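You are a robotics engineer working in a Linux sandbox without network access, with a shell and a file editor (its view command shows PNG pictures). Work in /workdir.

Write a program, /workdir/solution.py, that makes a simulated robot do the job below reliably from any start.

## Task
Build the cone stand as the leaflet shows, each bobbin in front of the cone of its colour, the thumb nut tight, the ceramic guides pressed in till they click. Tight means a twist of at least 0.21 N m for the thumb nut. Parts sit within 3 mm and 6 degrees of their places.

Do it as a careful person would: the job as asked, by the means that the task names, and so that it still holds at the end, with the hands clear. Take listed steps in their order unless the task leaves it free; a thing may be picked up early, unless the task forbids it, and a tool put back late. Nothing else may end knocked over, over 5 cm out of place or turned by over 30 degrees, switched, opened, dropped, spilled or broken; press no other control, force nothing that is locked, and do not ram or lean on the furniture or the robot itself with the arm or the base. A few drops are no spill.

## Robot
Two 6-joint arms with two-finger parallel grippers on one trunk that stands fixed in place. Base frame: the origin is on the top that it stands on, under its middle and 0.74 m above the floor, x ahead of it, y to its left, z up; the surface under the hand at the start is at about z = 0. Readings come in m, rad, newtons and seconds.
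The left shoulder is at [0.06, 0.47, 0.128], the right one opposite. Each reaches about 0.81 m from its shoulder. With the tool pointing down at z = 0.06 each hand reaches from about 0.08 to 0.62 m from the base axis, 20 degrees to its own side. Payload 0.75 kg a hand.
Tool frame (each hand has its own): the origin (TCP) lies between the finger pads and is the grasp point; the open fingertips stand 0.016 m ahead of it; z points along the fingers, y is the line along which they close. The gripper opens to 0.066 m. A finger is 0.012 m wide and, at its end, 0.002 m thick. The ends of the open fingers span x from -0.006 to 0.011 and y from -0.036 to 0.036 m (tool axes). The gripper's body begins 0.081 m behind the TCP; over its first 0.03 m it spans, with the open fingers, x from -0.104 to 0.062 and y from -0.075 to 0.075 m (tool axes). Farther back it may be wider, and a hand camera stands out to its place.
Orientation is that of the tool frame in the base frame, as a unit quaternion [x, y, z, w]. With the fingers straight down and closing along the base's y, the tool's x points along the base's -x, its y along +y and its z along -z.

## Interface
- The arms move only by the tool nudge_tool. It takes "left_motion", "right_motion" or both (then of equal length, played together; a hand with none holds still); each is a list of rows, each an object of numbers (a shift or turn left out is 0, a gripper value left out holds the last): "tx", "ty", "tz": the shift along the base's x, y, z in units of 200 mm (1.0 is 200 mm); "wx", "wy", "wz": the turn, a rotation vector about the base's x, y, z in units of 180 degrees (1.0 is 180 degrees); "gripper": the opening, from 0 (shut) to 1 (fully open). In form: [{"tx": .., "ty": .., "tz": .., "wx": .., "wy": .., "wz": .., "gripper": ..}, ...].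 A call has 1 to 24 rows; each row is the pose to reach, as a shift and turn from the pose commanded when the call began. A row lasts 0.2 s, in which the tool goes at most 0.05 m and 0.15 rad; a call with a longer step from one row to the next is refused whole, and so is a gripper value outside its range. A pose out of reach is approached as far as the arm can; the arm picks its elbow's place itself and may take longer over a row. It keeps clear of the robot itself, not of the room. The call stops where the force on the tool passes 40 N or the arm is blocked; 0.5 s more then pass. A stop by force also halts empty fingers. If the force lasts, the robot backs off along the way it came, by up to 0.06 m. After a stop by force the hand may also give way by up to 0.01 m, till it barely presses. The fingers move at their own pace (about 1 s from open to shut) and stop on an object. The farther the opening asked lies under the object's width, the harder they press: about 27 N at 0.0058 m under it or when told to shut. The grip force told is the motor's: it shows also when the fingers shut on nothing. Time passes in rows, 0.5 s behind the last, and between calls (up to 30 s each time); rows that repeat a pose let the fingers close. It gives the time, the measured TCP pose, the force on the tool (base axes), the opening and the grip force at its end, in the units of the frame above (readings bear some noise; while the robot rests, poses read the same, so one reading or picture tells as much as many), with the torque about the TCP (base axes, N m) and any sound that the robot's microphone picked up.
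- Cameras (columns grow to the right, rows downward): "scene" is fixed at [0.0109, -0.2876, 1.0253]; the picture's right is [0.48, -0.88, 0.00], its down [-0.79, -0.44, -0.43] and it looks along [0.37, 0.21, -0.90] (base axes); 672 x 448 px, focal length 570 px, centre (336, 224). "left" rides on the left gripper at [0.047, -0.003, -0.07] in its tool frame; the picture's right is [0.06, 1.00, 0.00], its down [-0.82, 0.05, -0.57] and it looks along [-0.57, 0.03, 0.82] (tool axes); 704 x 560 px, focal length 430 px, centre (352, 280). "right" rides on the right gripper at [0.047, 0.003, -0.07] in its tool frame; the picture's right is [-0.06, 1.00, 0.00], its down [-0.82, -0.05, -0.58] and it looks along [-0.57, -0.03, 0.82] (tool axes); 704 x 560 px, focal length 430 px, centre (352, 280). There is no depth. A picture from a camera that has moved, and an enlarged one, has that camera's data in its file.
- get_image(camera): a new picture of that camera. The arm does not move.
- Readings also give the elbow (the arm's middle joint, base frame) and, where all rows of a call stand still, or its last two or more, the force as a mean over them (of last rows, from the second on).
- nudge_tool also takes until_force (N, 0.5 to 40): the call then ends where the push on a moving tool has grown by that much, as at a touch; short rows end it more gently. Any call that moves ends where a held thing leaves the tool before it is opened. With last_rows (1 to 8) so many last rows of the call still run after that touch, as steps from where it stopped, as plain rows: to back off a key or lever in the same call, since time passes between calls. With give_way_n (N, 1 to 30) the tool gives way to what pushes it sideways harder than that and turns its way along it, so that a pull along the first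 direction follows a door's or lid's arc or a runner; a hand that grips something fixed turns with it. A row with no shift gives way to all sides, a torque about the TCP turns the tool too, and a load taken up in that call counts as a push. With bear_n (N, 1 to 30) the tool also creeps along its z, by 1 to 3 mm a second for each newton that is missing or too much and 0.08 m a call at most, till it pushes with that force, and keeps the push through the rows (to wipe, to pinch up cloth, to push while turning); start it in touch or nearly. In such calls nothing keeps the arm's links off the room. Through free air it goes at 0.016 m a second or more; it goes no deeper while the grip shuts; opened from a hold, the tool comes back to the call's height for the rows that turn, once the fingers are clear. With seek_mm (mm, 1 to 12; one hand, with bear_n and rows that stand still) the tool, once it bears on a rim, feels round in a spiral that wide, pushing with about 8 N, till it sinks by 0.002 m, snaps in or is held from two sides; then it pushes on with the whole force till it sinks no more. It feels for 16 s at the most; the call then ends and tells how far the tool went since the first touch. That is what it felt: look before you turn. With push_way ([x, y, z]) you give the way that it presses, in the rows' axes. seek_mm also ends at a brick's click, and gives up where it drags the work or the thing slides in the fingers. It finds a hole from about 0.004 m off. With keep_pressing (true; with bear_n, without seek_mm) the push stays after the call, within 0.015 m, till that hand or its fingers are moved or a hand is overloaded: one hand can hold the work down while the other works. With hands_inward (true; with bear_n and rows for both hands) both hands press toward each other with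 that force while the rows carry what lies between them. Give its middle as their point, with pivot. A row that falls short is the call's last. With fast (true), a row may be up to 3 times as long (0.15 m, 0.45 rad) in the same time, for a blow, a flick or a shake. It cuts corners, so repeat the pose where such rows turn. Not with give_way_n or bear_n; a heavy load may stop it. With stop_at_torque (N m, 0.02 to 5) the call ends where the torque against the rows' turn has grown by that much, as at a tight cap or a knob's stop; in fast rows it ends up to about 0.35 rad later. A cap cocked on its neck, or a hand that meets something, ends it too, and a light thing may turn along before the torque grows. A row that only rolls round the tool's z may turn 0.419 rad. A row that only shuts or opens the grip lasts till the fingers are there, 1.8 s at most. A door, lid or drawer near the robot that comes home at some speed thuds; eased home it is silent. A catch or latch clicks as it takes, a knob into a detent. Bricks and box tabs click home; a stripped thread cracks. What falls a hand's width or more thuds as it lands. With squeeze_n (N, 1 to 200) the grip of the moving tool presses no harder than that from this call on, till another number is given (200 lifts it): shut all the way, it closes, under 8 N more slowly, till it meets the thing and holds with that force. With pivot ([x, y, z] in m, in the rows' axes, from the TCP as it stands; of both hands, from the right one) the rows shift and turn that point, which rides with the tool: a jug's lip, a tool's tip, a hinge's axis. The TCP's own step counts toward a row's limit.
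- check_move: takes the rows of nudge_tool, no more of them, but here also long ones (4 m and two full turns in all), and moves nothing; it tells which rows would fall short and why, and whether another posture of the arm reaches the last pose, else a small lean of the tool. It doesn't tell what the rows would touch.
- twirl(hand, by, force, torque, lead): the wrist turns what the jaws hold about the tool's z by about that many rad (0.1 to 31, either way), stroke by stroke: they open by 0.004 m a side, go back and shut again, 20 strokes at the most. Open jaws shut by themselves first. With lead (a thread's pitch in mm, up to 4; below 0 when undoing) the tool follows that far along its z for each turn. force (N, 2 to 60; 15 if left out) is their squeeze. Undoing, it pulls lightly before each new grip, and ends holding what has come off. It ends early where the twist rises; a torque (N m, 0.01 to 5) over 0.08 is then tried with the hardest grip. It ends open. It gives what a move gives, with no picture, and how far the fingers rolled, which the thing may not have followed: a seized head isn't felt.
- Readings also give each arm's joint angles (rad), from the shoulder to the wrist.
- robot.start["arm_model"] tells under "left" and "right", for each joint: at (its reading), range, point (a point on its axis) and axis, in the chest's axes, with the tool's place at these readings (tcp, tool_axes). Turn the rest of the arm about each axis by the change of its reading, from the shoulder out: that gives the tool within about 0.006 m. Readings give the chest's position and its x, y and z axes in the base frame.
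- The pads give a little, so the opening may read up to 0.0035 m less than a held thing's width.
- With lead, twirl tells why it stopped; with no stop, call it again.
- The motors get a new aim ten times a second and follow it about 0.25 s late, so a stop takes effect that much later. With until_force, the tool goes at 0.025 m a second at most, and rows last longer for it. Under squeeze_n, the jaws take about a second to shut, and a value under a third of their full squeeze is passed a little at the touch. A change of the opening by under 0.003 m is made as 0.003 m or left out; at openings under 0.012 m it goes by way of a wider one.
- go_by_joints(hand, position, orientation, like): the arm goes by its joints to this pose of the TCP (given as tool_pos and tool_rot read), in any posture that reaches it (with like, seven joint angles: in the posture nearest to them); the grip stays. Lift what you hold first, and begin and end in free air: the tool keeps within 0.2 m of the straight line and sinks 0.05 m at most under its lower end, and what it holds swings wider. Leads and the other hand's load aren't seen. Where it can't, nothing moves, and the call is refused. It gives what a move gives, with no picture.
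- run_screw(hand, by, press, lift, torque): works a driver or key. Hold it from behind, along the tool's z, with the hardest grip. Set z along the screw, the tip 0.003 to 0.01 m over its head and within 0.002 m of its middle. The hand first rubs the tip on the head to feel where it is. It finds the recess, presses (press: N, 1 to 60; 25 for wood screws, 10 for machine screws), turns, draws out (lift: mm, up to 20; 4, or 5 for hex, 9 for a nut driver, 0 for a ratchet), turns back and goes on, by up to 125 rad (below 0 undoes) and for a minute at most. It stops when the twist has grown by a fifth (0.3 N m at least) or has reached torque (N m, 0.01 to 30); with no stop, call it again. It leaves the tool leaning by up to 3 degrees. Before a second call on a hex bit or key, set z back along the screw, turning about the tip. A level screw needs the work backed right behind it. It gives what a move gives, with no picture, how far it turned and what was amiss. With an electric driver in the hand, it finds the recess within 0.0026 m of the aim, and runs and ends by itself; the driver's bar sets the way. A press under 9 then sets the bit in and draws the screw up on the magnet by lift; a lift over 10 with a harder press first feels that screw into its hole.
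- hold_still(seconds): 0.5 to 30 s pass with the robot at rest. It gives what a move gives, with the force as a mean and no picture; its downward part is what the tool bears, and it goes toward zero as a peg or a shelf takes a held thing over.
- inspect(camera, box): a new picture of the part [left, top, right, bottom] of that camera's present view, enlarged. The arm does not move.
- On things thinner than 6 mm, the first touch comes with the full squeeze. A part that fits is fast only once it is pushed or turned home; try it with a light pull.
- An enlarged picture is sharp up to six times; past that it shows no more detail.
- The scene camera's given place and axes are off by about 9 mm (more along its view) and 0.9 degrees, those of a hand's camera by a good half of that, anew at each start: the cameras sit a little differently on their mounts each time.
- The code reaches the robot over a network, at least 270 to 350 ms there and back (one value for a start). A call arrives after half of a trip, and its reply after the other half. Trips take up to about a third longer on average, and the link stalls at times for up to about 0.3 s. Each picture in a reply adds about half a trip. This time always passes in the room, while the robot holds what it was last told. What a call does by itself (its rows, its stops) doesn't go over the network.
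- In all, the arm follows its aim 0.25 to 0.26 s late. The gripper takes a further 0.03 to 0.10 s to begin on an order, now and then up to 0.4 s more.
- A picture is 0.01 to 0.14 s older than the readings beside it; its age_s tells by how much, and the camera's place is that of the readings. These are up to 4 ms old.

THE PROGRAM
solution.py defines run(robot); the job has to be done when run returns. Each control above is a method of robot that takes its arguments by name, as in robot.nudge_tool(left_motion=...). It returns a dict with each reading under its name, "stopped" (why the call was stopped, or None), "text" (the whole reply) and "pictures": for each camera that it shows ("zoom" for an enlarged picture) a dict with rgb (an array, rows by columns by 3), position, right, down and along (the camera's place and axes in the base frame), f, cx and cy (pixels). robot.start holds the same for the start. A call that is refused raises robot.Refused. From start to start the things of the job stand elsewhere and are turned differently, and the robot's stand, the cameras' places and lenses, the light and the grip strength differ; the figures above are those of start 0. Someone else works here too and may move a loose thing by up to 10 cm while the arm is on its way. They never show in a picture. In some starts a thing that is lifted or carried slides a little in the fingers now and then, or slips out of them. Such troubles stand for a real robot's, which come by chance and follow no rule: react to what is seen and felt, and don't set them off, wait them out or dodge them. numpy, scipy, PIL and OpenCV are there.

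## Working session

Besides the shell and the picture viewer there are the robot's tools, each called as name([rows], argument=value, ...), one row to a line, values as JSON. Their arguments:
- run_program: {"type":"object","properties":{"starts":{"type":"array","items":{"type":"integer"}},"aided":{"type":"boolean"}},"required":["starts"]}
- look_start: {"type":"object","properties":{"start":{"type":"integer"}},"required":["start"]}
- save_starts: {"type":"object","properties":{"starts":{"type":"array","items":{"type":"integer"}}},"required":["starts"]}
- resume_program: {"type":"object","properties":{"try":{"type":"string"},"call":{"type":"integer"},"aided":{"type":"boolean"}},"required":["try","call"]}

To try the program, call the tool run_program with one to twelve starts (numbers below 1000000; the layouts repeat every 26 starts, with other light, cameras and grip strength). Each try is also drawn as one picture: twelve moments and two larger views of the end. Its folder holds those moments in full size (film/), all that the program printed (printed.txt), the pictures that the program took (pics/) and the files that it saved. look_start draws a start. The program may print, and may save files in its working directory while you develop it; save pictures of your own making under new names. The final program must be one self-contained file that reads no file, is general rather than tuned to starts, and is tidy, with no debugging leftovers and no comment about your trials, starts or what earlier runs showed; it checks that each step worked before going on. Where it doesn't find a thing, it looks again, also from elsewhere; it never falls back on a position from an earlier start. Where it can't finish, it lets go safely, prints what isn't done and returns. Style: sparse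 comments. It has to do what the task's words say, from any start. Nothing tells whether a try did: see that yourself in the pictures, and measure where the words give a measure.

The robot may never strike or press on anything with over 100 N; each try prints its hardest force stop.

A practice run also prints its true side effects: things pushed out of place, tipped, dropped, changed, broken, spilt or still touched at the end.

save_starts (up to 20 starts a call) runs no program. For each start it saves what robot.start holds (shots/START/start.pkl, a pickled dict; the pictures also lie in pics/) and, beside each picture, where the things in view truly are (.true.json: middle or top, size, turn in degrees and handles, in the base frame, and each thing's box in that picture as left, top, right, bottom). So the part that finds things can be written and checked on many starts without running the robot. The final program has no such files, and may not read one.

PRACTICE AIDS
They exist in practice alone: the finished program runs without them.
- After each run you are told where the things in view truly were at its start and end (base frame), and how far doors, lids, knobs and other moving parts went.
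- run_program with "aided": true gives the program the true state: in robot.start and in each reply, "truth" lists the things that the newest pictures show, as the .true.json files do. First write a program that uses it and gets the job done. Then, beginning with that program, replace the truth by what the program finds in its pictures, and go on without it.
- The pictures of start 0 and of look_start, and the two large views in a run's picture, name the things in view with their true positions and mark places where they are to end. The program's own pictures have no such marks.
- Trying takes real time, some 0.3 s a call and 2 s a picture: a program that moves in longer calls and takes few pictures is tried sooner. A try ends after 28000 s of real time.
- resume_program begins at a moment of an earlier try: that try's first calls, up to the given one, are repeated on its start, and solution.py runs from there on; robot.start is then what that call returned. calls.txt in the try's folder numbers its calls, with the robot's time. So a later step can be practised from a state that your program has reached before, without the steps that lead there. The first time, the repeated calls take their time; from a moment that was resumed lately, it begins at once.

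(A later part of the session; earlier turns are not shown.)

```bash
cd /workdir && cat src/i_plan.py && cat src/h_find.py
```

```text
# ---------------------------------------------------------------- choosing holds

def heading_of(tool):
    return float(np.arctan2(-tool[0, 1], tool[1, 1]))


def hold_on(part, R, upturned):
    """The tool's pose in the part's axes. The nut is held on the wrist's axis."""
    height = UPTURNED[part.kind] if upturned and part.kind in UPTURNED else HOLDS[part.kind][0]
    return pose(EZ * height * MM - R @ (TIP * (part.kind != 'nut', 1, 1)), R)


class Seat:
    """Where a part goes on its parent. It meets the parent `entry` above that and is let go `drop` above; in mm."""

    def __init__(self, parent, x, y, z, entry, drop=0.0, turn=0.0):
        self.parent, self.local = parent, flat_pose(x * MM, y * MM, z * MM, turn * DEG)
        self.entry, self.drop = entry * MM, drop * MM

    def at(self, height=0.0):
        return self.parent.T @ self.local @ pose(EZ * height)

    def offset(self, part):
        return apply(inv(self.at()), part.T[:3, 3])

    def turn(self, part):
        """By how much the part is turned in the seat, where that makes a difference."""
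        period = HOLDS[part.kind][2] * DEG
        return wrap(yaw_of(inv(self.at()) @ part.T), period) if period else 0.0

    def has(self, part):
        lean = angle_between(part.axis, self.at()[:3, 2])
        offset = self.offset(part)
        return norm(offset) < 2.6 * MM and norm(offset[:2]) < 1.8 * MM and max(lean, abs(self.turn(part))) < 5.5 * DEG


class Spot:
    """A free place to lay a part down."""

    def __init__(self, T, drop=0.0):
        self.T, self.entry, self.drop = T, drop + 0.02, drop

    def at(self, height=0.0):
        return raised(self.T, height)


class Planner(Finder):
    """Chooses how to hold things. A hold that leaves no room for error costs more than is fair."""

    FAIR = 3.5

    def rough_cost(self, arm, tool, rise):
        stretch = max(arm.stretch(tool), arm.stretch(raised(tool, rise)))
        if stretch > 0.588 or tool[2, 2] > -0.45 or abs(tool[2, 1]) > 0.55:
            return np.inf
        away = abs(wrap(heading_of(tool) - arm.bearing(tool[:3, 3])))
        return (0.5 * np.arccos(min(-tool[2, 2], 1)) + abs(tool[2, 1]) + 0.4 * away + 25 * max(stretch - 0.55, 0)
                + self.FAIR * (stretch > 0.582))

    def tight_cost(self, arm, thing, tool, rise, opening):
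        """How cramped a grasp is; infinite where the hand can't get there and straight up from there."""
        body = self.room(apply(tool, BODY_POINTS), ignore=[thing])
        tips = self.room(apply(tool, hand_points(opening)[0][len(BODY_POINTS):]), ignore=[thing])
        q = arm.joints_for(tool) if body > 4 * MM and tips > -0.5 * MM else None
        if q is None or arm.joints_for(raised(tool, rise), q) is None:
            return np.inf
        if any(self.hand_room(arm, raised(tool, h), opening, [thing], q) < -0.5 * MM for h in spaced(0, rise, 0.025)):
            return np.inf
        marginal = body < 8 * MM or q[4] < 0.4 or np.abs(arm.limits - q[:, None]).min() < 0.16
        return (0.3 * max(2 - tips / MM, 0) + 0.06 * max(25 - body / MM, 0) + self.FAIR * marginal + self.ill_luck(tool)
                + 3 * max(0.8 - q[4], 0) + 3 * max(q[4] - 2.0, 0) + 2 * max(abs(q[5]) - 2.6, 0))

    def cheapest(self, arm, thing, T, holds, rise, opening, bound=np.inf):
        """The cost and the best of these holds on a thing at T, if it beats the bound."""
        best = None
        for rough, hold in sorted(((self.rough_cost(arm, T @ h, rise), h) for h in holds), key=lambda c: c[0]):
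            if rough >= bound:
                break
            cost = rough + self.tight_cost(arm, thing, T @ hold, rise, min(opening, arm.FULL))
            if cost < bound:
                bound, best = cost, hold
        return (np.inf if best is None else bound), best

    def holds_round(self, part, T, hold):
        """The holds that are the same as this one, as the part looks the same when turned."""
        period = HOLDS[part.kind][2]
        level = 0 if period else np.arctan2(T[2, 1], T[2, 0]) - np.arctan2(hold[1, 1], hold[0, 1]) + np.pi / 2
        return [flat_pose(0, 0, 0, level + a) @ hold for a in np.arange(0, 360, period or 15) * DEG]

    def way_in(self, arm, part, hold, seat, bound=np.inf):
        T = seat.at(seat.drop)
        return self.cheapest(arm, part, T, self.holds_round(part, T, hold), seat.entry - seat.drop + 0.02,
                             (HOLDS[part.kind][1] + 6) * MM, bound)

    def plan(self, arm, part, T, seat, most):
        """A hold that serves both for taking the part at T and for seating it, or None."""
        leans = [angle_between(pose_[:3, 2], EZ) for pose_ in (T, seat.at())]
        tilts = np.arange(-172.5, 181, 7.5) * DEG
        seated = isinstance(seat, Seat)
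        if seated and part.kind == 'nut':
            tilts = tilts[np.abs(tilts) < 10 * DEG]

        def awkward(tilt):
            """The nut is best turned upright, and the camera has to see a part from the side."""
            return seated * (8 * abs(tilt) if part.kind == 'nut' else np.clip(-5 * tilt, 0, 1))

        def least(tilt):
            return 0.5 * sum(abs(abs(tilt) - lean) for lean in leans) + awkward(tilt)

        rise = self.rise(part, T)
        for spare in (12, 7):
            bound, best = most, None
            for tilt in sorted(tilts, key=least):
                if least(tilt) >= bound or max(abs(abs(tilt) - lean) for lean in leans) > 63 * DEG:
                    continue
                holds = self.holds_round(part, T, hold_on(part, hand_axes(0.0, tilt), T[2, 2] < -0.7))
                cost, hold = self.cheapest(arm, part, T, holds, rise, (HOLDS[part.kind][1] + spare) * MM, bound)
                if hold is not None:
                    cost += awkward(tilt)
                    cost += self.way_in(arm, part, hold, seat, bound - cost)[0]
                    if cost < bound:
                        bound, best = cost, (hold, spare * MM)
            if best:
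                return best
        return None

    def rise(self, part, T):
        """How far the part has to be lifted to come free."""
        P = apply(T, part.shape.skin)
        return next((h for h in spaced(0.045, 0.125, 0.01) if self.room(P + EZ * h, ignore=[part]) > 0.008), 0.045)

    def places(self, arm, part):
        """Free places on the trays or the table with room for the part, the handiest first."""
        grid = [(x, y) for x in spaced(0.15, 0.42, 0.03) for y in spaced(-0.57, 0.33, 0.03)]
        size = min(norm(part.shape.high - part.shape.low) / 2 + 0.015, 0.06)
        disc = np.array([(r * np.cos(a), r * np.sin(a)) for r in spaced(0, size, 0.01) for a in spaced(0, 6, 0.4)])
        given = []
        for place in sorted(np.array(grid), key=lambda p: abs(norm(p - arm.shoulder[:2]) - 0.36) + 0.1 * abs(p[1])):
            level = self.level_at(*place)
            if (all(norm(place - other) > 0.07 for other in given)
                    and self.room(np.c_[place + disc, np.full(len(disc), level + 3 * MM)], ignore=[part]) > 2.5 * MM
                    and all(abs(self.level_at(*p) - level) < MM for p in place + disc[-16:])):
                given.append(place)
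                yield (*place, level)

    def standing(self, arm, part, place, drop=0.0):
        return [] if part.kind in SLENDER else [Spot(resting(part.shape, arm.bearing(place), 0, *place), drop)]

    def lying(self, arm, part, place, drop=0.0):
        poses = [resting(part.shape, arm.bearing(place) + turn * DEG, tilt * DEG, *place)
                 for tilt in TILTS.get(part.kind, ()) if 80 < tilt < 180 for turn in (180, 0, 90, -90)]
        return [Spot(T, drop) for T in poses if self.room(apply(raised(T, 0.008), part.shape.skin), ignore=[part]) > 0.007]

    def stopovers(self, part, seat, most):
        """Spots from which the part can go on: standing ones, then lying ones."""
        arm, upright = part.arm, []
        for place in islice(self.places(arm, part), 4):
            for spot in self.standing(arm, part, place):
                if self.plan(arm, part, spot.T, seat, most):
                    upright.append(spot)
                    yield spot
        for place in islice(self.places(arm, part), 4 * (part.axis[2] < 0.7)):
            for spot in self.lying(arm, part, place)[:2]:
                if any(self.plan(arm, part, spot.T, goal, most) for goal in upright[:1] + [seat]):
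                    yield spot

    def choose(self, part, seat, fussy):
        """The arm, hold and goal for the part's next trip: straight to its seat, or to a spot from which it can get there."""
        arms = sorted(self.arms, key=lambda arm: arm is not part.arm)
        for most in (self.FAIR, np.inf) if fussy else (np.inf,):
            for arm in arms[:1 if part.kind == 'nut' else 2]:
                plan = self.plan(arm, part, part.T, seat, most)
                if plan:
                    return arm, plan, seat
            for spot in self.stopovers(part, seat, most):
                for arm in arms:
                    plan = self.plan(arm, part, part.T, spot, most)
                    if plan:
                        return arm, plan, spot
        raise NoWay(f'no hand can get at the {part.kind}')
# ---------------------------------------------------------------- finding things

class Hunter(Hands):
    """Finds a thing in a picture, whichever way it lies."""

    def painted(self, view, thing):
        """How well each pixel meets the thing's colour; less where a known part shows."""
        tones = tone(np.exp(view.smooth) - 40) - self.wood[view.camera]
        taken = np.zeros((view.h, view.w), np.uint8)
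        for other in self.known():
            P = apply(other.T, other.shape.skin)
            if not (other.large or other.sought) and ((P - view.T[:3, 3]) @ view.T[:3, 2] > 0.02).all():
                cv2.fillConvexPoly(taken, cv2.convexHull(np.rint(view.project(P)).astype(np.int32)), 1)
        names = [name for name in COLOURS[thing.kind] if thing.colour in (None, name)]
        return np.max([likeness(tones, thing.kind, name) for name in names], 0) * (1 - 0.7 * taken)

    def strange_edges(self, view):
        """The edges in the picture that no known thing accounts for."""
        P, tangent, _, _ = trace(view, [Body(t.shape, t.T) for t in self.known() if not t.sought], 2)
        uv = view.project(P + spaced(-3, 3, 1)[:, None, None] * MM * tangent).reshape(-1, 2)
        x, y = np.rint(uv[view.clear(uv)]).astype(int).T
        expected = np.zeros((view.h, view.w), np.uint8)
        expected[y, x] = 1
        return (view.distances().min(0) == 0) & (cv2.dilate(expected, np.ones((7, 7), np.uint8)) == 0)

    def blobs(self, view, thing, centre, radius):
        """Points round a centre at which strange edges enclose the thing's colour, the likeliest first."""
        sums = cv2.integral(self.strange_edges(view) * cv2.dilate(self.painted(view, thing), np.ones((7, 7), np.uint8)))
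        line = spaced(-radius, radius, 0.002)
        P = np.stack(np.meshgrid(line, line, 0.02), -1).reshape(-1, 3) + np.r_[centre[:2], 0]
        depth = (P - view.T[:3, 3]) @ view.T[:3, 2]
        keep = (depth > 0.05) & view.clear(view.project(P)) & (self.fixed_room(P) > -0.03) & (self.leaflet_room(P) > -0.08)
        P, size = P[keep], thing.shape.radius * view.f / depth[keep]

        def within(share):
            (x0, y0), (x1, y1) = (np.clip(view.project(P) + side * share * size[:, None], 0, (view.w, view.h)).astype(int).T
                                  for side in (-1, 1))
            return (sums[y1, x1] - sums[y0, x1] - sums[y1, x0] + sums[y0, x0]) / size

        score = within(0.6) / 3 + within(1.0) - within(1.6) / 3
        merit = np.minimum(score, 5 + 0.1 * score) / (1 + np.linalg.norm(P[:, :2] - centre[:2], axis=1) / 0.2)
        for _ in range(3):
            if len(P) and score[merit.argmax()] > 0.8:
                point = P[merit.argmax()]
                yield point
                score, merit = np.array([score, merit]) * (np.linalg.norm(P - point, axis=1) > 1.2 * thing.shape.radius)

    def perch(self, thing, R, eye, point):
        """The lowest pose with these axes that has its middle on a line of sight and does not cut into other things."""
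        skin = (thing.shape.skin[::len(thing.shape.skin) // 80 + 1] - thing.shape.centre) @ R.T

        def middle(level):
            return eye + (point - eye) * (level - skin[:, 2].min() - eye[2]) / (point[2] - eye[2])

        level = 0.0
        for _ in range(8):
            room = self.room(middle(level) + skin, ignore=['leaflet'])
            if room > -0.5 * MM:
                return pose(middle(level) - R @ thing.shape.centre, R)
            level -= room
        return pose(middle(self.level_at(*point[:2])) - R @ thing.shape.centre, R)

    def attitudes(self, thing, leaning):
        """The ways in which a part may rest on a level, or else lean on something."""
        tilts = TILTS.get(thing.kind, (0,))
        if leaning:
            tilts = [t for t in range(0, 181 if 180 in tilts else 130, 20) if min(abs(t - rest) for rest in tilts) > 12]
        for tilt in np.array(tilts) * DEG:
            if thing.kind == 'guide arm':
                yield from (rot(EZ * h) @ rot(EX * tilt) for h in np.arange(0, 360 if tilt else 180, 6) * DEG if tilt < 1.8)
            else:
                count = int(1 + np.sin(tilt) * (18 if leaning else 24 + thing.shape.radius / 0.003))
                yield from (rot(EZ * 2 * np.pi * k / count) @ rot(EY * tilt) for k in range(count))

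    def guesses(self, view, thing, poses, tile, width):
        """The few poses near these that suit the picture best, with their scores."""
        found, shape = [], thing.shape
        for score, T in scan(view, shape, poses, tile, width, self.painted(view, thing)):
            if len(found) == (4 if thing.large else 6) or score < max([0.6] + [0.75 * s for s, _ in found]):
                break
            way = 0 if thing.large or thing.kind == 'guide arm' else 2
            if not any(norm(apply(T, shape.centre) - apply(F, shape.centre)) < 0.3 * shape.radius
                       and angle_between(T[:3, way], F[:3, way]) < 0.55 for _, F in found):
                found.append((score, T))
        if thing is self.base:
            found += [(score, T @ flat_pose(0, 0, 0, np.pi)) for score, T in found]
        return found

    def suppose(self, view, thing, T, cov):
        """Puts a thing where a picture suggests it, so that it shares the camera's error in the plane."""
        thing.put(T, cov)
        thing.tie(view.camera.motion(T[:3, 3]) * np.array([1, 1, 0, 0, 0, 1])[:, None])

    def credible(self, fit, thing):
        """A part has to show for the most part, with edges all round, and in free room."""
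        body = fit.bodies[0]
        whole = trace(fit.view, [Body(body.shape, body.T)], whole=True)[2].sum()
        core = apply(body.T, body.shape.centre + 0.8 * (body.shape.skin - body.shape.centre))
        return body.weakest > 0.25 and body.seen > 0.5 * whole and self.room(core, ignore=[thing, 'leaflet']) > -3 * MM

    def trials(self, view, thing, guesses, slacks):
        """Fits the thing at each guess within each slack: mm, degrees and a forfeit. Returns merit, start, doubt and fit."""
        view.T = view.camera.T
        others = [t for t in self.known() if t.large and self.in_view(view, t) > 0.1]
        tried = []
        for (score, T), (shift, turn, forfeit) in product(guesses, slacks):
            prior = doubt(shift, turn, T[:3, :3] @ thing.shape.centre)
            self.suppose(view, thing, T, prior)
            fit = self.compare(view, [thing] + others).solve(2 if thing.large else 1, 0.7)
            self.convincing(fit, thing, fit.bodies[0], 1.0)
            colour, met = self.colour_of(fit, thing, fit.bodies[0])
            drawn = not thing.large and self.leaflet_room(apply(T, thing.shape.skin)).min() < -5 * MM
            merit = thing.support - forfeit - 0.05 * (T[2, 2] < -0.5) - 0.12 * drawn - 1.5 / (fit.bodies[0].seen + 1)
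            if met is not None and thing.colour in (None, colour) and (thing.large or self.credible(fit, thing)):
                tried.append((merit + 0.1 * score, (merit, T, prior, fit)))
        thing.known = False
        view.T = view.camera.T
        return [trial for _, trial in sorted(tried, key=lambda t: -t[0])]

    def try_large(self, view, thing, centre, radius):
        borders, span = spaced(-radius, radius, 0.12), HEADINGS[thing.kind] * DEG
        line, tile = (borders[1:] + borders[:-1]) / 2, borders[1] - borders[0]
        poses = [resting(thing.shape, heading, 0, centre[0] + a, centre[1] + b, 0) for a in line for b in line
                 if np.hypot(a, b) < radius + tile / 2 for heading in yaw_of(thing.T) + spaced(-span, span, 6 * DEG)]
        return self.trials(view, thing, self.guesses(view, thing, poses, tile, 8), [((15, 15, 0), (0, 0, 5), 0)])

    def try_part(self, view, thing, point):
        """Tries all attitudes in an enlarged picture of a point; leaning ones only where no resting one suits well."""
        size = thing.shape.radius
        close = self.zoom(view, point, 1.2 * size + 0.012)
        eye, tried = close.T[:3, 3], []
        for leaning, slacks in ((False, [((3, 3, 1.5), (0.5, 0.5, 8), 0), (4, 10, 0.1)]), (True, [(4, 12, 0.1)])):
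            poses = [self.perch(thing, R, eye, point) for R in self.attitudes(thing, leaning)]
            width = 1.6 + (0.05 if leaning else 0.03) * size * close.f / norm(point - eye)
            tried += self.trials(close, thing, self.guesses(close, thing, poses, 0.012 + 0.6 * size, width), slacks)
            tried.sort(key=lambda trial: -trial[0])
            if tried and tried[0][0] > 0.7:
                break
        return tried

    def hunt(self, view, thing, centre, radius):
        """Looks for a thing round a centre. Where it isn't found, the belief stays as it was."""
        before = thing.known, thing.parent, thing.local, self.belief.P.copy()
        thing.known, view.T, centre = False, view.camera.T, np.asarray(centre)
        if thing.large:
            attempts = [self.try_large(view, thing, centre, radius)]
        else:
            attempts = (self.try_part(view, thing, point) for point in self.blobs(view, thing, centre, radius))
        for tried in attempts:
            if tried and tried[0][0] > 0.55:
                _, T, prior, fit = tried[0]
                thing.colour, thing.sought = self.colour_of(fit, thing, fit.bodies[0])[0], False
                self.suppose(fit.view, thing, T, prior)
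                self.accept(fit)
                self.back += max(0.005 - self.leaflet_room(apply(thing.T, thing.shape.skin)).min(), 0)
                return True
        thing.known, thing.parent, thing.local, self.belief.P = before
        return False


class Finder(Hunter):
    """Moves the cameras till things are found."""

    TABLE = [(x, y) for x in (0.16, 0.31, 0.46) for y in spaced(-0.56, 0.56, 0.16)]

    def view_of(self, arm, target, distance, nth=0):
        """Takes the camera to the nth handiest place before a target and refreshes all that it shows."""
        self.use(arm)
        for n, T in enumerate(self.viewpoints(arm, np.asarray(target, float), distance)):
            if nth <= n < nth + 4:
                try:
                    self.travel(arm, T, arm.FULL)
                except NoWay:
                    continue
                return self.refresh(arm)
        return None

    def refresh(self, arm):
        """Looks, and follows up loose parts that have been moved."""
        view = self.look(arm)
        view.shown, missing = self.track(view)
        for thing in missing:
            loose = not (thing.large or thing.fitted or thing.sought or any(thing is arm.load for arm in self.arms))
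            if loose and not self.strays() and norm(thing.middle - view.T[:3, 3]) < 0.4 and self.in_view(view, thing) > 0.6:
                self.look_round(view, thing)
        return view

    def strays(self):
        """The base and the trays, where a picture has missed them."""
        return [t for t in self.known() if t.large and t.sought]

    def find_strays(self):
        strays = self.strays()
        for thing in strays:
            try:
                self.locate(thing)
            except Lost:
                if thing is self.base:
                    raise
        return strays

    def look_round(self, view, thing):
        """Hunts in this view round the place where the thing last was."""
        thing.sought = True
        if self.hunt(view, thing, thing.middle, 0.12 if thing.large else 0.16):
            view.shown.append(thing)
        return thing in view.shown

    def search(self, thing, centre):
        """Looks over the table, outwards from a centre, and then once more from other sides."""
        thing.known = False
        places = [centre[:2]] + sorted(self.TABLE, key=lambda p: norm(p - np.array(centre[:2])))
        for nth in (0, 3):
            for x, y in places:
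                arm = self.left if y > 0.1 else self.right if y < -0.1 else thing.arm
                view = self.view_of(arm, (x, y, 0), 0.37 if thing.large else 0.28, nth)
                if view and self.hunt(view, thing, (x, y), 0.17):
                    view.shown.append(thing)
                    return view
        raise Lost(f'the {thing.kind} is nowhere to be seen')

    def locate(self, thing):
        """Gets a fresh view of a thing, wherever it now is."""
        y = thing.middle[1]
        arm = self.left if y > 0.1 else self.right if y < -0.2 else thing.arm
        for distance, nth in product((0.33,) if thing.large else (0.22, 0.33), (0, 3)):
            view = self.view_of(arm, thing.middle, distance, nth)
            if not thing.large and self.find_strays():
                view = self.view_of(arm, thing.middle, distance, nth)
            if view and (thing in view.shown or self.look_round(view, thing)):
                thing.sought = False
                return view
        return self.search(thing, thing.middle)

    def calibrate(self):
        for arm in self.arms:
            arm.follow(self.lifted(arm, arm.q, self.REST_LEVEL) or [arm.q], arm.FULL)
        for arm in self.arms:
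            if not self.find_fingers(arm, self.picture(arm)):
                self.park(arm)
                if not self.find_fingers(arm, self.picture(arm)):
                    raise Lost(f'the {arm.name} camera does not show its fingers')

    def survey(self):
        self.calibrate()
        self.base.arm = self.right
        self.search(self.base, (0.35, -0.1))
        for arm, centre in ((self.right, (0.37, -0.37)), (self.left, (0.35, 0.2))):
            self.survey_tray(arm, centre)
            self.view_of(arm, (self.base.middle + 2 * self.trays[arm].middle) / 3 * (1, 1, 0), 0.3, 1)

    def survey_tray(self, arm, centre):
        tray = self.trays[arm]
        tray.arm = arm
        self.search(tray, centre)
        parts = []
        for kind, x, y, z, turn in TRAYS[tray.kind]:
            part = self.add(kind)
            part.arm, part.home = arm, (x, y, z)
            part.put(tray.T @ flat_pose(x * MM, y * MM, z * MM, turn * DEG),
                     doubt((1.5, 1.5, 0.5), (0.3, 0.3, 2 * (HOLDS[kind][2] > 0))), tray)
            parts.append(part)
        view = self.view_of(arm, tray.at(20), 0.35)
        shown = view.shown if view else []
        for part in parts:
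            try:
                shown += [] if part in shown else self.locate(part).shown
            except Lost as lost:
                print(f'{lost} as yet')
```

```bash
cd /workdir && cat src/e_arm.py src/g_hands.py
```

```text
# ---------------------------------------------------------------- arms

class Trouble(Exception):
    """A step did not go as planned."""


class NoWay(Trouble):
    """A move cannot be made; nothing has moved."""


class Lost(Exception):
    """The job cannot go on."""


class Lag:
    """Learns by how much each joint trails its aim: an offset of the command, each joint's sag and its friction."""

    OFFSET = np.repeat([5 * MM, 0.012], 3) ** 2
    SAG = (np.array([2, 10, 5, 3, 4, 2]) * 1e-3) ** 2
    FRICTION = (np.array([1, 5, 2, 1, 1, 1]) * 1e-3) ** 2

    def __init__(self):
        self.x = np.r_[np.zeros(12), np.array([2.5, 17, 7, 2, 4, 3]) * 1e-3]
        self.P = np.diag(np.r_[self.OFFSET, self.SAG, self.FRICTION])

    @staticmethod
    def terms(T, J, way):
        inverse = np.linalg.inv(J)
        return np.hstack([inverse[:, :3], inverse[:, 3:] @ T[:3, :3], np.eye(6), np.diag(way)])

    def lead(self, T, J, way):
        return self.terms(T, J, way) @ self.x

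    def wander(self, share):
        self.P += share * np.diag(np.r_[np.zeros(6), self.SAG, 0.5 * self.FRICTION])

    def restart(self):
        """After a stop the robot's command is the measured pose."""
        self.x[:6] = self.P[:6] = self.P[:, :6] = 0
        self.P[:6, :6] = 0.3 * np.diag(self.OFFSET)
        self.wander(0.5)

    def learn(self, T, J, way, trailed, stuck):
        H, scatter = self.terms(T, J, way), np.linalg.inv(J) * np.repeat([0.7 * MM, 0.005], 3)
        noise = scatter @ scatter.T + np.diag((0.3 * self.x[12:] * stuck) ** 2)
        gain = self.P @ H.T @ np.linalg.inv(H @ self.P @ H.T + noise)
        self.x += gain @ np.clip(trailed - H @ self.x, -0.03, 0.03)
        self.x[12:] = np.clip(self.x[12:], 1e-3, 0.03)
        self.P -= gain @ H @ self.P


class Arm(Frame):
    """One arm. Its error as a frame is that of its joint readings; `hand` takes up what these don't explain."""

    JOINTS = [0, 1, 3, 4, 5, 6]
    FULL = 0.066
    SLACK = doubt(0.8, 0.15)

    def __init__(self, robot, belief, name):
        self.robot, self.name = robot, name
        model, chest = robot.start['arm_model'][name], np.array(robot.start['chest position'])
        self.limits = np.array(model['range'])[self.JOINTS]
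        self.points = np.array(model['point'])[self.JOINTS] + chest
        self.axes = unit(np.array(model['axis'])[self.JOINTS])
        self.home = pose(model['tcp'] + chest, Rotation.from_matrix(np.transpose(model['tool_axes'])).as_matrix())
        self.q = self.q_home = np.array(model['at'])[self.JOINTS]
        self.shoulder = self.points[1]
        self.offset, self.lag = np.zeros(6), Lag()
        J = self.jacobian(self.q)[:3]
        self.prior = np.linalg.inv(np.eye(6) / (3 * DEG) ** 2 + J.T @ J / (5 * MM) ** 2)
        super().__init__(belief, None, np.eye(4), self.prior)
        self.mount = inv(self.home) @ camera_pose(robot.start['pictures'][name])
        self.hand = Frame(belief, self, np.eye(4), self.SLACK)
        self.camera = Frame(belief, self.hand, self.mount, doubt(6, 0.5))
        self.fingers = Thing(belief, 'fingers')
        self.fingers.put(self.hand.T, doubt(0.3, 0.2), self.hand)
        self.load, self.parked, self.clicked = None, False, False
        self.read(robot.start)
        self.command = self.fk(self.q)

    @property
    def T(self):
        return self.fk(self.q + self.offset)

    @property
    def tool(self):
        return self.hand.T

    def motion(self, point):
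        M = np.zeros((6, len(self.belief.P)))
        M[:, self.slot] = self.jacobian(self.q + self.offset, point)
        return M

    def correct(self, step):
        self.offset = self.offset + step

    def chain(self, q):
        T, origins, axes = np.eye(4), [], []
        for p, a, turn in zip(self.points, self.axes, q - self.q_home):
            origins.append(T[:3, :3] @ p + T[:3, 3])
            axes.append(T[:3, :3] @ a)
            R = rot(a * turn)
            T = T @ pose(p - R @ p, R)
        return T @ self.home, np.array(origins), np.array(axes)

    def fk(self, q):
        return self.chain(q)[0]

    def tool_at(self, q):
        return self.fk(q + self.offset) @ self.hand.local

    def jacobian(self, q, point=None):
        T, origins, axes = self.chain(q)
        return np.vstack([np.cross(axes, (T[:3, 3] if point is None else point) - origins).T, axes.T])

    def ik(self, T, q):
        for _ in range(25):
            now, origins, axes = self.chain(q)
            e = gap(T, now)
            if norm(e) < 1e-5:
                return q
            J = np.vstack([np.cross(axes, now[:3, 3] - origins).T, axes.T])
            step = np.linalg.solve(J.T @ J + 1e-5 * np.eye(6), J.T @ e)
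            q = q + step * min(1, 0.5 / norm(step))
        return None

    def stretch(self, T):
        """How far the wrist stands from the shoulder."""
        return norm(T[:3, 3] - 0.2 * T[:3, 2] - self.shoulder)

    def bearing(self, point):
        return float(np.arctan2(point[1] - self.shoulder[1], point[0] - self.shoulder[0]))

    def joints_for(self, T, seed=None):
        """The readings at which the tool truly stands at T, or None where it can't."""
        if self.stretch(T) > 0.592:
            return None
        if seed is None:
            seed = np.array([0, 0.2, 1.2, 0, 1.7, 0])
            seed[0] = self.q_home[0] + self.axes[0, 2] * (self.bearing(T[:3, 3] - 0.2 * T[:3, 2]) - self.bearing(self.home[:3, 3]))
            now, _, axes = self.chain(seed)
            seed[5] = rotvec(turn_onto(T[:3, 2], now[:3, 2]) @ T[:3, :3] @ now[:3, :3].T) @ axes[5]
        q = self.ik(T @ inv(self.hand.local), seed + self.offset)
        if q is None:
            return None
        q = q - self.offset
        low, high = self.limits[:, 0] + 0.05, self.limits[:, 1] - 0.05
        low[2], high[2], low[4] = 0.4, 2.7, 0.25
        return q if (q > low).all() and (q < high).all() else None

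    def line(self, goal, q=None, step=0.03, turn=0.1):
        """Joint readings along a straight line to the goal, or None where it leaves the arm's reach."""
        q = self.q if q is None else q
        start, path = self.tool_at(q), []
        d = gap(goal, start)
        n = int(max(1, np.ceil(norm(d[:3]) / step), np.ceil(norm(d[3:]) / turn)))
        for i in range(1, n + 1):
            q = self.joints_for(shifted(start, d * i / n), q)
            if q is None:
                return None
            path.append(q)
        return path

    def stand_at(self, q):
        kept = np.exp(-norm(q - self.q) / 0.8 - 0.003)
        self.hand.local = shifted(np.eye(4), gap(self.hand.local, np.eye(4)) * kept)
        self.hand.fade(kept, (1 - kept ** 2) * self.SLACK)
        self.q = q

    def read(self, reply):
        key = self.name + '_'
        T = pose(reply[key + 'tool_pos'], Rotation.from_quat(reply[key + 'tool_rot']).as_matrix())
        coarse = np.array(reply[key + 'joint angles'])[self.JOINTS]
        weight = np.r_[np.full(3, 1 / 0.1e-3), np.full(3, 1 / 0.7e-3)]
        J = self.jacobian(coarse) * weight[:, None]
        self.stand_at(coarse + np.linalg.solve(J.T @ J + np.eye(6) / 1e-3 ** 2, J.T @ (gap(T, self.fk(coarse)) * weight)))
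        self.opening = reply[key + 'opening']
        self.force = np.array(reply.get(key + 'mean force', reply[key + 'ft_force']))
        self.twist = float(np.array(reply[key + 'torque']) @ T[:3, 2])
        self.clicked |= any(word in str(reply.get('heard')) for word in ('snap', 'click'))

    def view(self, picture):
        q = self.ik(camera_pose(picture) @ inv(self.mount), self.q)
        self.stand_at(self.q if q is None else q)
        self.fingers.shape = finger_shape(self.opening)
        return View(picture, self.camera)

    def hide_fingers(self, view):
        mask = np.zeros((view.h, view.w), np.uint8)
        for side in (-1, 1):
            uv = view.project(apply(self.fingers.T, finger_points(FINGER_OUTLINE, self.opening, side) * MM))
            cv2.fillPoly(mask, [np.rint(uv).astype(np.int32)], 1)
            cv2.polylines(mask, [np.rint(uv).astype(np.int32)], True, 1, int(3 + view.f / 70))
        view.blocked = mask > 0
        return view

    def send(self, aims, grip=None, **options):
        """Plays joint aims as rows. Returns why it stopped, or None."""
        poses, last = [], self.command
        for q in aims:
            T = self.fk(q)
            d = gap(T, last)
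            n = int(max(1, np.ceil(norm(d[:3]) / 0.049), np.ceil(norm(d[3:]) / 0.147)))
            poses += [shifted(last, d * i / n) for i in range(1, n + 1)]
            last = T
        while poses:
            rows = []
            for T in poses[:24]:
                d = gap(T, self.command)
                if rows and norm(d[3:]) > 2.9:
                    break
                rows.append(dict(zip(('tx', 'ty', 'tz', 'wx', 'wy', 'wz'), map(float, np.r_[d[:3] / 0.2, d[3:] / np.pi]))))
                if grip is not None:
                    rows[-1]['gripper'] = float(np.clip(grip / self.FULL, 0, 1))
            stopped = self.play(rows, poses[len(rows) - 1], **options)
            poses = poses[len(rows):]
            if stopped:
                return stopped
        return None

    def play(self, rows, command, **options):
        try:
            reply = self.robot.nudge_tool(**{self.name + '_motion': rows}, **options)
        except self.robot.Refused as refusal:
            raise Trouble(f'a move of the {self.name} arm was refused: {refusal}')
        self.read(reply)
        self.command, self.parked = command, False
        if reply['stopped']:
            self.command = self.fk(self.q)
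            self.lag.restart()
        return reply['stopped']

    def swing(self, q):
        """Lets the robot find its own way by the joints."""
        T = self.fk(q)
        try:
            self.read(self.robot.go_by_joints(hand=self.name, position=T[:3, 3].tolist(), like=np.insert(q, 2, 0).tolist(),
                                              orientation=Rotation.from_matrix(T[:3, :3]).as_quat().tolist()))
        except self.robot.Refused as refusal:
            raise Trouble(f'the {self.name} arm is stuck: {refusal}')
        self.command = self.fk(self.q)
        self.lag.restart()

    def grip(self, opening, **options):
        self.play([{'gripper': float(np.clip(opening / self.FULL, 0, 1))}] * 2, self.command, **options)

    def holds(self, part):
        give = 9 if part.kind in SQUEEZE else 4.5
        return -give < self.opening / MM - HOLDS[part.kind][1] < 3.5

    def led(self, q, way):
        return q + self.lag.lead(self.fk(q), self.jacobian(q), way)

    def follow(self, path, grip=None, learn=True, idle=0.0, **options):
        """Follows joint readings, leading each joint by its lag, but for those that turn less than `idle` in all.
        Learns from the move unless it is one in touch."""
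        aims, way, before = [], np.zeros(6), self.q
        busy = np.ptp([before] + path, axis=0) >= idle
        for q0, q in zip([before] + path, path):
            way = np.where(busy & (np.abs(q - q0) > 2e-4), np.clip((q - q0) / 1.5e-3, -1, 1), way)
            aims.append(self.led(q, way))
        stopped = self.send(aims + [aims[-1], self.led(path[-1], 0.5 * way)], grip, **options)
        self.lag.wander(0.015 + 0.3 * min(norm((self.q - before)[:5]), 1.5))
        if learn and not stopped:
            stuck = np.abs(self.q - before) < 1e-3
            self.lag.learn(self.fk(self.q), self.jacobian(self.q), way, aims[-1] - self.q, stuck)
        if self.load and ('left the tool' in str(stopped) or not self.holds(self.load)):
            raise Trouble(f'the {self.load.kind} slipped in the fingers')
        return stopped

    def go(self, goal, step=0.03, **options):
        path = self.line(goal, step=step, turn=3.3 * step)
        if path is None:
            raise NoWay(f'the {self.name} arm cannot reach {np.round(goal[:3, 3], 3)}')
        return self.follow(path, **options)

    def settle(self, goal, across=0.8 * MM, tries=4):
        for _ in range(tries):
            d = gap(goal, self.tool)
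            if norm(d[:2]) < across and abs(d[2]) < 1.5 * across and norm(d[3:]) < 0.8 * DEG:
                break
            self.go(goal, 0.015)
# ---------------------------------------------------------------- moving about

def raised(T, height):
    return pose(EZ * height) @ T


class Hands(Eyes):
    """Finds free ways for the hands and what they hold."""

    REST_LEVEL = 0.26

    def __init__(self, robot):
        super().__init__(robot)
        self.pole = unit(np.array(robot.start['pictures']['scene']['position']) - 0.08 * EZ)
        self.aimed, self.barred = np.eye(4), []

    def fixed_room(self, P):
        """How far each point is from the camera's pole and the feet of the robot."""
        up = P - 0.08 * EZ
        over2 = np.maximum(up[:, 2], 0) ** 2
        pole = np.sqrt(np.einsum('ij,ij->i', up, up) - np.maximum(up @ self.pole, 0) ** 2 + 1e-9) - 0.03
        foot = np.sqrt(P[:, 0] ** 2 + P[:, 1] ** 2 + over2) - 0.05
        x, y, _ = self.left.shoulder
        feet = np.sqrt((P[:, 0] - x) ** 2 + (np.abs(P[:, 1]) - y) ** 2 + over2) - 0.11
        return np.minimum(np.minimum(pole, foot), feet)

    def leaflet_room(self, P):
        """The leaflet is taken to lean just behind the farthest thing that has been found."""
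        return (self.back - P[:, 0]) * np.cos(27 * DEG) + P[:, 2] * np.sin(27 * DEG)

    def level_at(self, x, y):
        for thing, top in [(self.base, PLATE_TOP)] + [(tray, TRAY_TOP) for tray in self.trays.values()]:
            if thing.known and (np.abs(apply(inv(thing.T), (x, y, 0))[:2]) < thing.shape.high[:2]).all():
                return thing.T[2, 3] + top * MM
        return 0.0

    def ill_luck(self, T):
        """How often the hand has had trouble when it came this way."""
        return sum(norm(T[:2, 3] - B[:2, 3]) < 0.03 and np.trace(T[:3, :3].T @ B[:3, :3]) > 2.85 for B in self.barred)

    def room(self, P, margin=0.0, ignore=()):
        """How far points keep from the fixed and the known things, beyond a margin; 30 mm at the most."""
        margin = margin + np.zeros(len(P))
        open_air = P[:, 2] if 'leaflet' in ignore else np.minimum(P[:, 2], self.leaflet_room(P))
        least = min(0.03, (np.minimum(self.fixed_room(P), open_air) - margin).min())
        columns = np.ascontiguousarray(P.T)
        low, high, widest = columns.min(1), columns.max(1), margin.max()
        for thing in self.known():
            T, shape = thing.T, thing.shape
            middle = T[:3, :3] @ shape.centre + T[:3, 3]
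            if thing not in ignore and np.maximum(low - middle, middle - high).max() - shape.radius - widest < least:
                local = T[:3, :3].T @ (columns - T[:3, 3:])
                near = np.maximum(shape.low[:, None] - local, local - shape.high[:, None]).max(0) - margin < least
                if near.any():
                    least = min(least, (shape.distance(local.T[near]) - margin[near]).min())
        return least

    def hand_room(self, arm, T, opening, ignore=(), q=None):
        P, margin = hand_points(opening)
        P = apply(T, P)
        if q is not None:
            joints = arm.chain(q)[1]
            P = np.vstack([P, np.linspace(joints[2], T[:3, 3] - 0.2 * T[:3, 2], 10)])
            margin = np.r_[margin, np.full(10, 0.045)]
        return self.room(P, margin, (*ignore, arm.load))

    def way_room(self, arm, q, opening):
        T = arm.tool_at(q)
        room = self.hand_room(arm, T, opening, q=q)
        if arm.load:
            room = min(room, self.room(apply(T @ arm.load.local, arm.load.shape.skin), ignore=[arm.load]))
        return room

    def lifted(self, arm, q, level):
        """A way straight up to a level, drawn in towards the shoulder where the arm is too short."""
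        T = arm.tool_at(q)
        if level <= T[2, 3]:
            return [q]
        inwards = unit((arm.shoulder - T[:3, 3]) * (1, 1, 0))
        for pull in (0, 0.015, 0.03, 0.06, 0.1):
            path = arm.line(pose(inwards * pull + EZ * (level - T[2, 3])) @ T, q)
            if path:
                return [q] + path
        return None

    def leg(self, arm, q, level, aside):
        path = self.lifted(arm, q, level)
        if path and any(aside):
            more = arm.line(pose(aside) @ arm.tool_at(path[-1]), path[-1])
            return more and path + path[-1:] + more
        return path

    def route(self, arm, goal, opening, wanted=0.016):
        """Up, across and down again, as low as leaves room; with a step aside where that is needed."""
        ends = [self.way_room(arm, q, opening) for q in (arm.q, goal)]
        best, lowest = (-1.0, None), min(arm.tool[2, 3], arm.tool_at(goal)[2, 3])
        inwards = np.sign(arm.shoulder[1])
        for aside, level in product(((0, 0, 0), (0.05, 0, 0), (0, 0.06 * inwards, 0), (-0.05, 0, 0)), np.arange(lowest, 0.37, 0.025)):
            up, down = self.leg(arm, arm.q, level, aside), self.leg(arm, goal, level, aside)
            if not up or not down:
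                continue
            d = gap(arm.tool_at(down[-1]), arm.tool_at(up[-1]))
            n = int(max(1, np.ceil(norm(d[:3]) / 0.03), np.ceil(np.abs(down[-1] - up[-1]).max() / 0.11)))
            across = list(np.linspace(up[-1], down[-1], n + 1)[1:])
            needs = [(q, min([wanted] + [ends[0] + 0.004 * (i + 1)] * (len(up) == 1) + [ends[1] + 0.004 * (n - i - 1)] * (len(down) == 1)))
                     for i, q in enumerate(across)]
            needs += [(q, min(end - MM, wanted / 2)) for leg, end in zip((up, down), ends) for q in leg[1:]]
            spare = 1.0
            for q, need in needs:
                spare = min(spare, self.way_room(arm, q, opening) - need)
                if spare < best[0] + 0.1 * MM:
                    break
            else:
                best = spare, up[1:] + up[1:][-1:] + across + down[::-1][:-1] + down[:len(down) > 1]
                if spare > -0.1 * MM:
                    break
        if best[0] < -wanted / 2:
            raise NoWay(f'no free way for the {arm.name} hand')
        return best[1]

    def travel(self, arm, goal, opening=None):
        opening, q = None if arm.load else opening, arm.joints_for(goal)
        if q is None:
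            raise NoWay(f'the {arm.name} arm cannot reach {np.round(goal[:3, 3], 3)}')
        self.aimed = goal
        stopped = arm.follow(self.route(arm, q, max(arm.opening, opening or 0)), opening)
        if stopped:
            raise Trouble(f'the {arm.name} hand was stopped on its way: {stopped}')
        if np.abs(arm.q - q).max() > 0.15:
            self.lift(arm, 0.1)
            arm.swing(arm.joints_for(self.rest_pose(arm)))
            raise Trouble(f'the {arm.name} hand did not get where it was sent')

    def lift(self, arm, height, opening=None):
        for share in (1, 0.6, 0.3):
            path = self.lifted(arm, arm.q, arm.tool[2, 3] + share * height)
            if path:
                return arm.follow(path, opening)
        return None

    def rest_pose(self, arm):
        return pose(arm.shoulder * (1, 0.9, 0) + (0.17, 0, self.REST_LEVEL), hand_axes(0.0))

    def park(self, arm):
        if not arm.parked:
            self.travel(arm, self.rest_pose(arm), arm.FULL)
            arm.parked = True

    def use(self, arm):
        """Gets the other arm out of the way."""
        self.park(self.left if arm is self.right else self.right)

    def viewpoints(self, arm, target, distance):
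        """Free poses from which the camera has the target well before it, the handiest first."""
        poses, others = [], [Body(t.shape, t.T) for t in self.known() if not t.large and norm(t.middle - target) > 0.015]
        for turn in np.array([0, -30, 30, -60, 60, -90, 90]) * DEG:
            for tilt in np.array([0, 15, 30]) * DEG:
                R = hand_axes(0.6 * arm.bearing(target) + turn, tilt)
                eye = target - R @ (-np.sin(20 * DEG), 0, np.cos(20 * DEG)) * distance
                T = pose(eye - R @ arm.camera.local[:3, 3], R)
                if 0.27 < arm.stretch(T) < 0.575 and T[0, 3] > 0.08:
                    hidden = first_hit(others, eye, (target - eye)[None])[0] < 0.95
                    poses.append((abs(turn) + 2 * tilt + 2 * hidden + self.ill_luck(T), T))
        for _, T in sorted(poses, key=lambda p: p[0]):
            q = arm.joints_for(T)
            if q is not None and self.way_room(arm, q, arm.FULL) > 0.02:
                yield T
```

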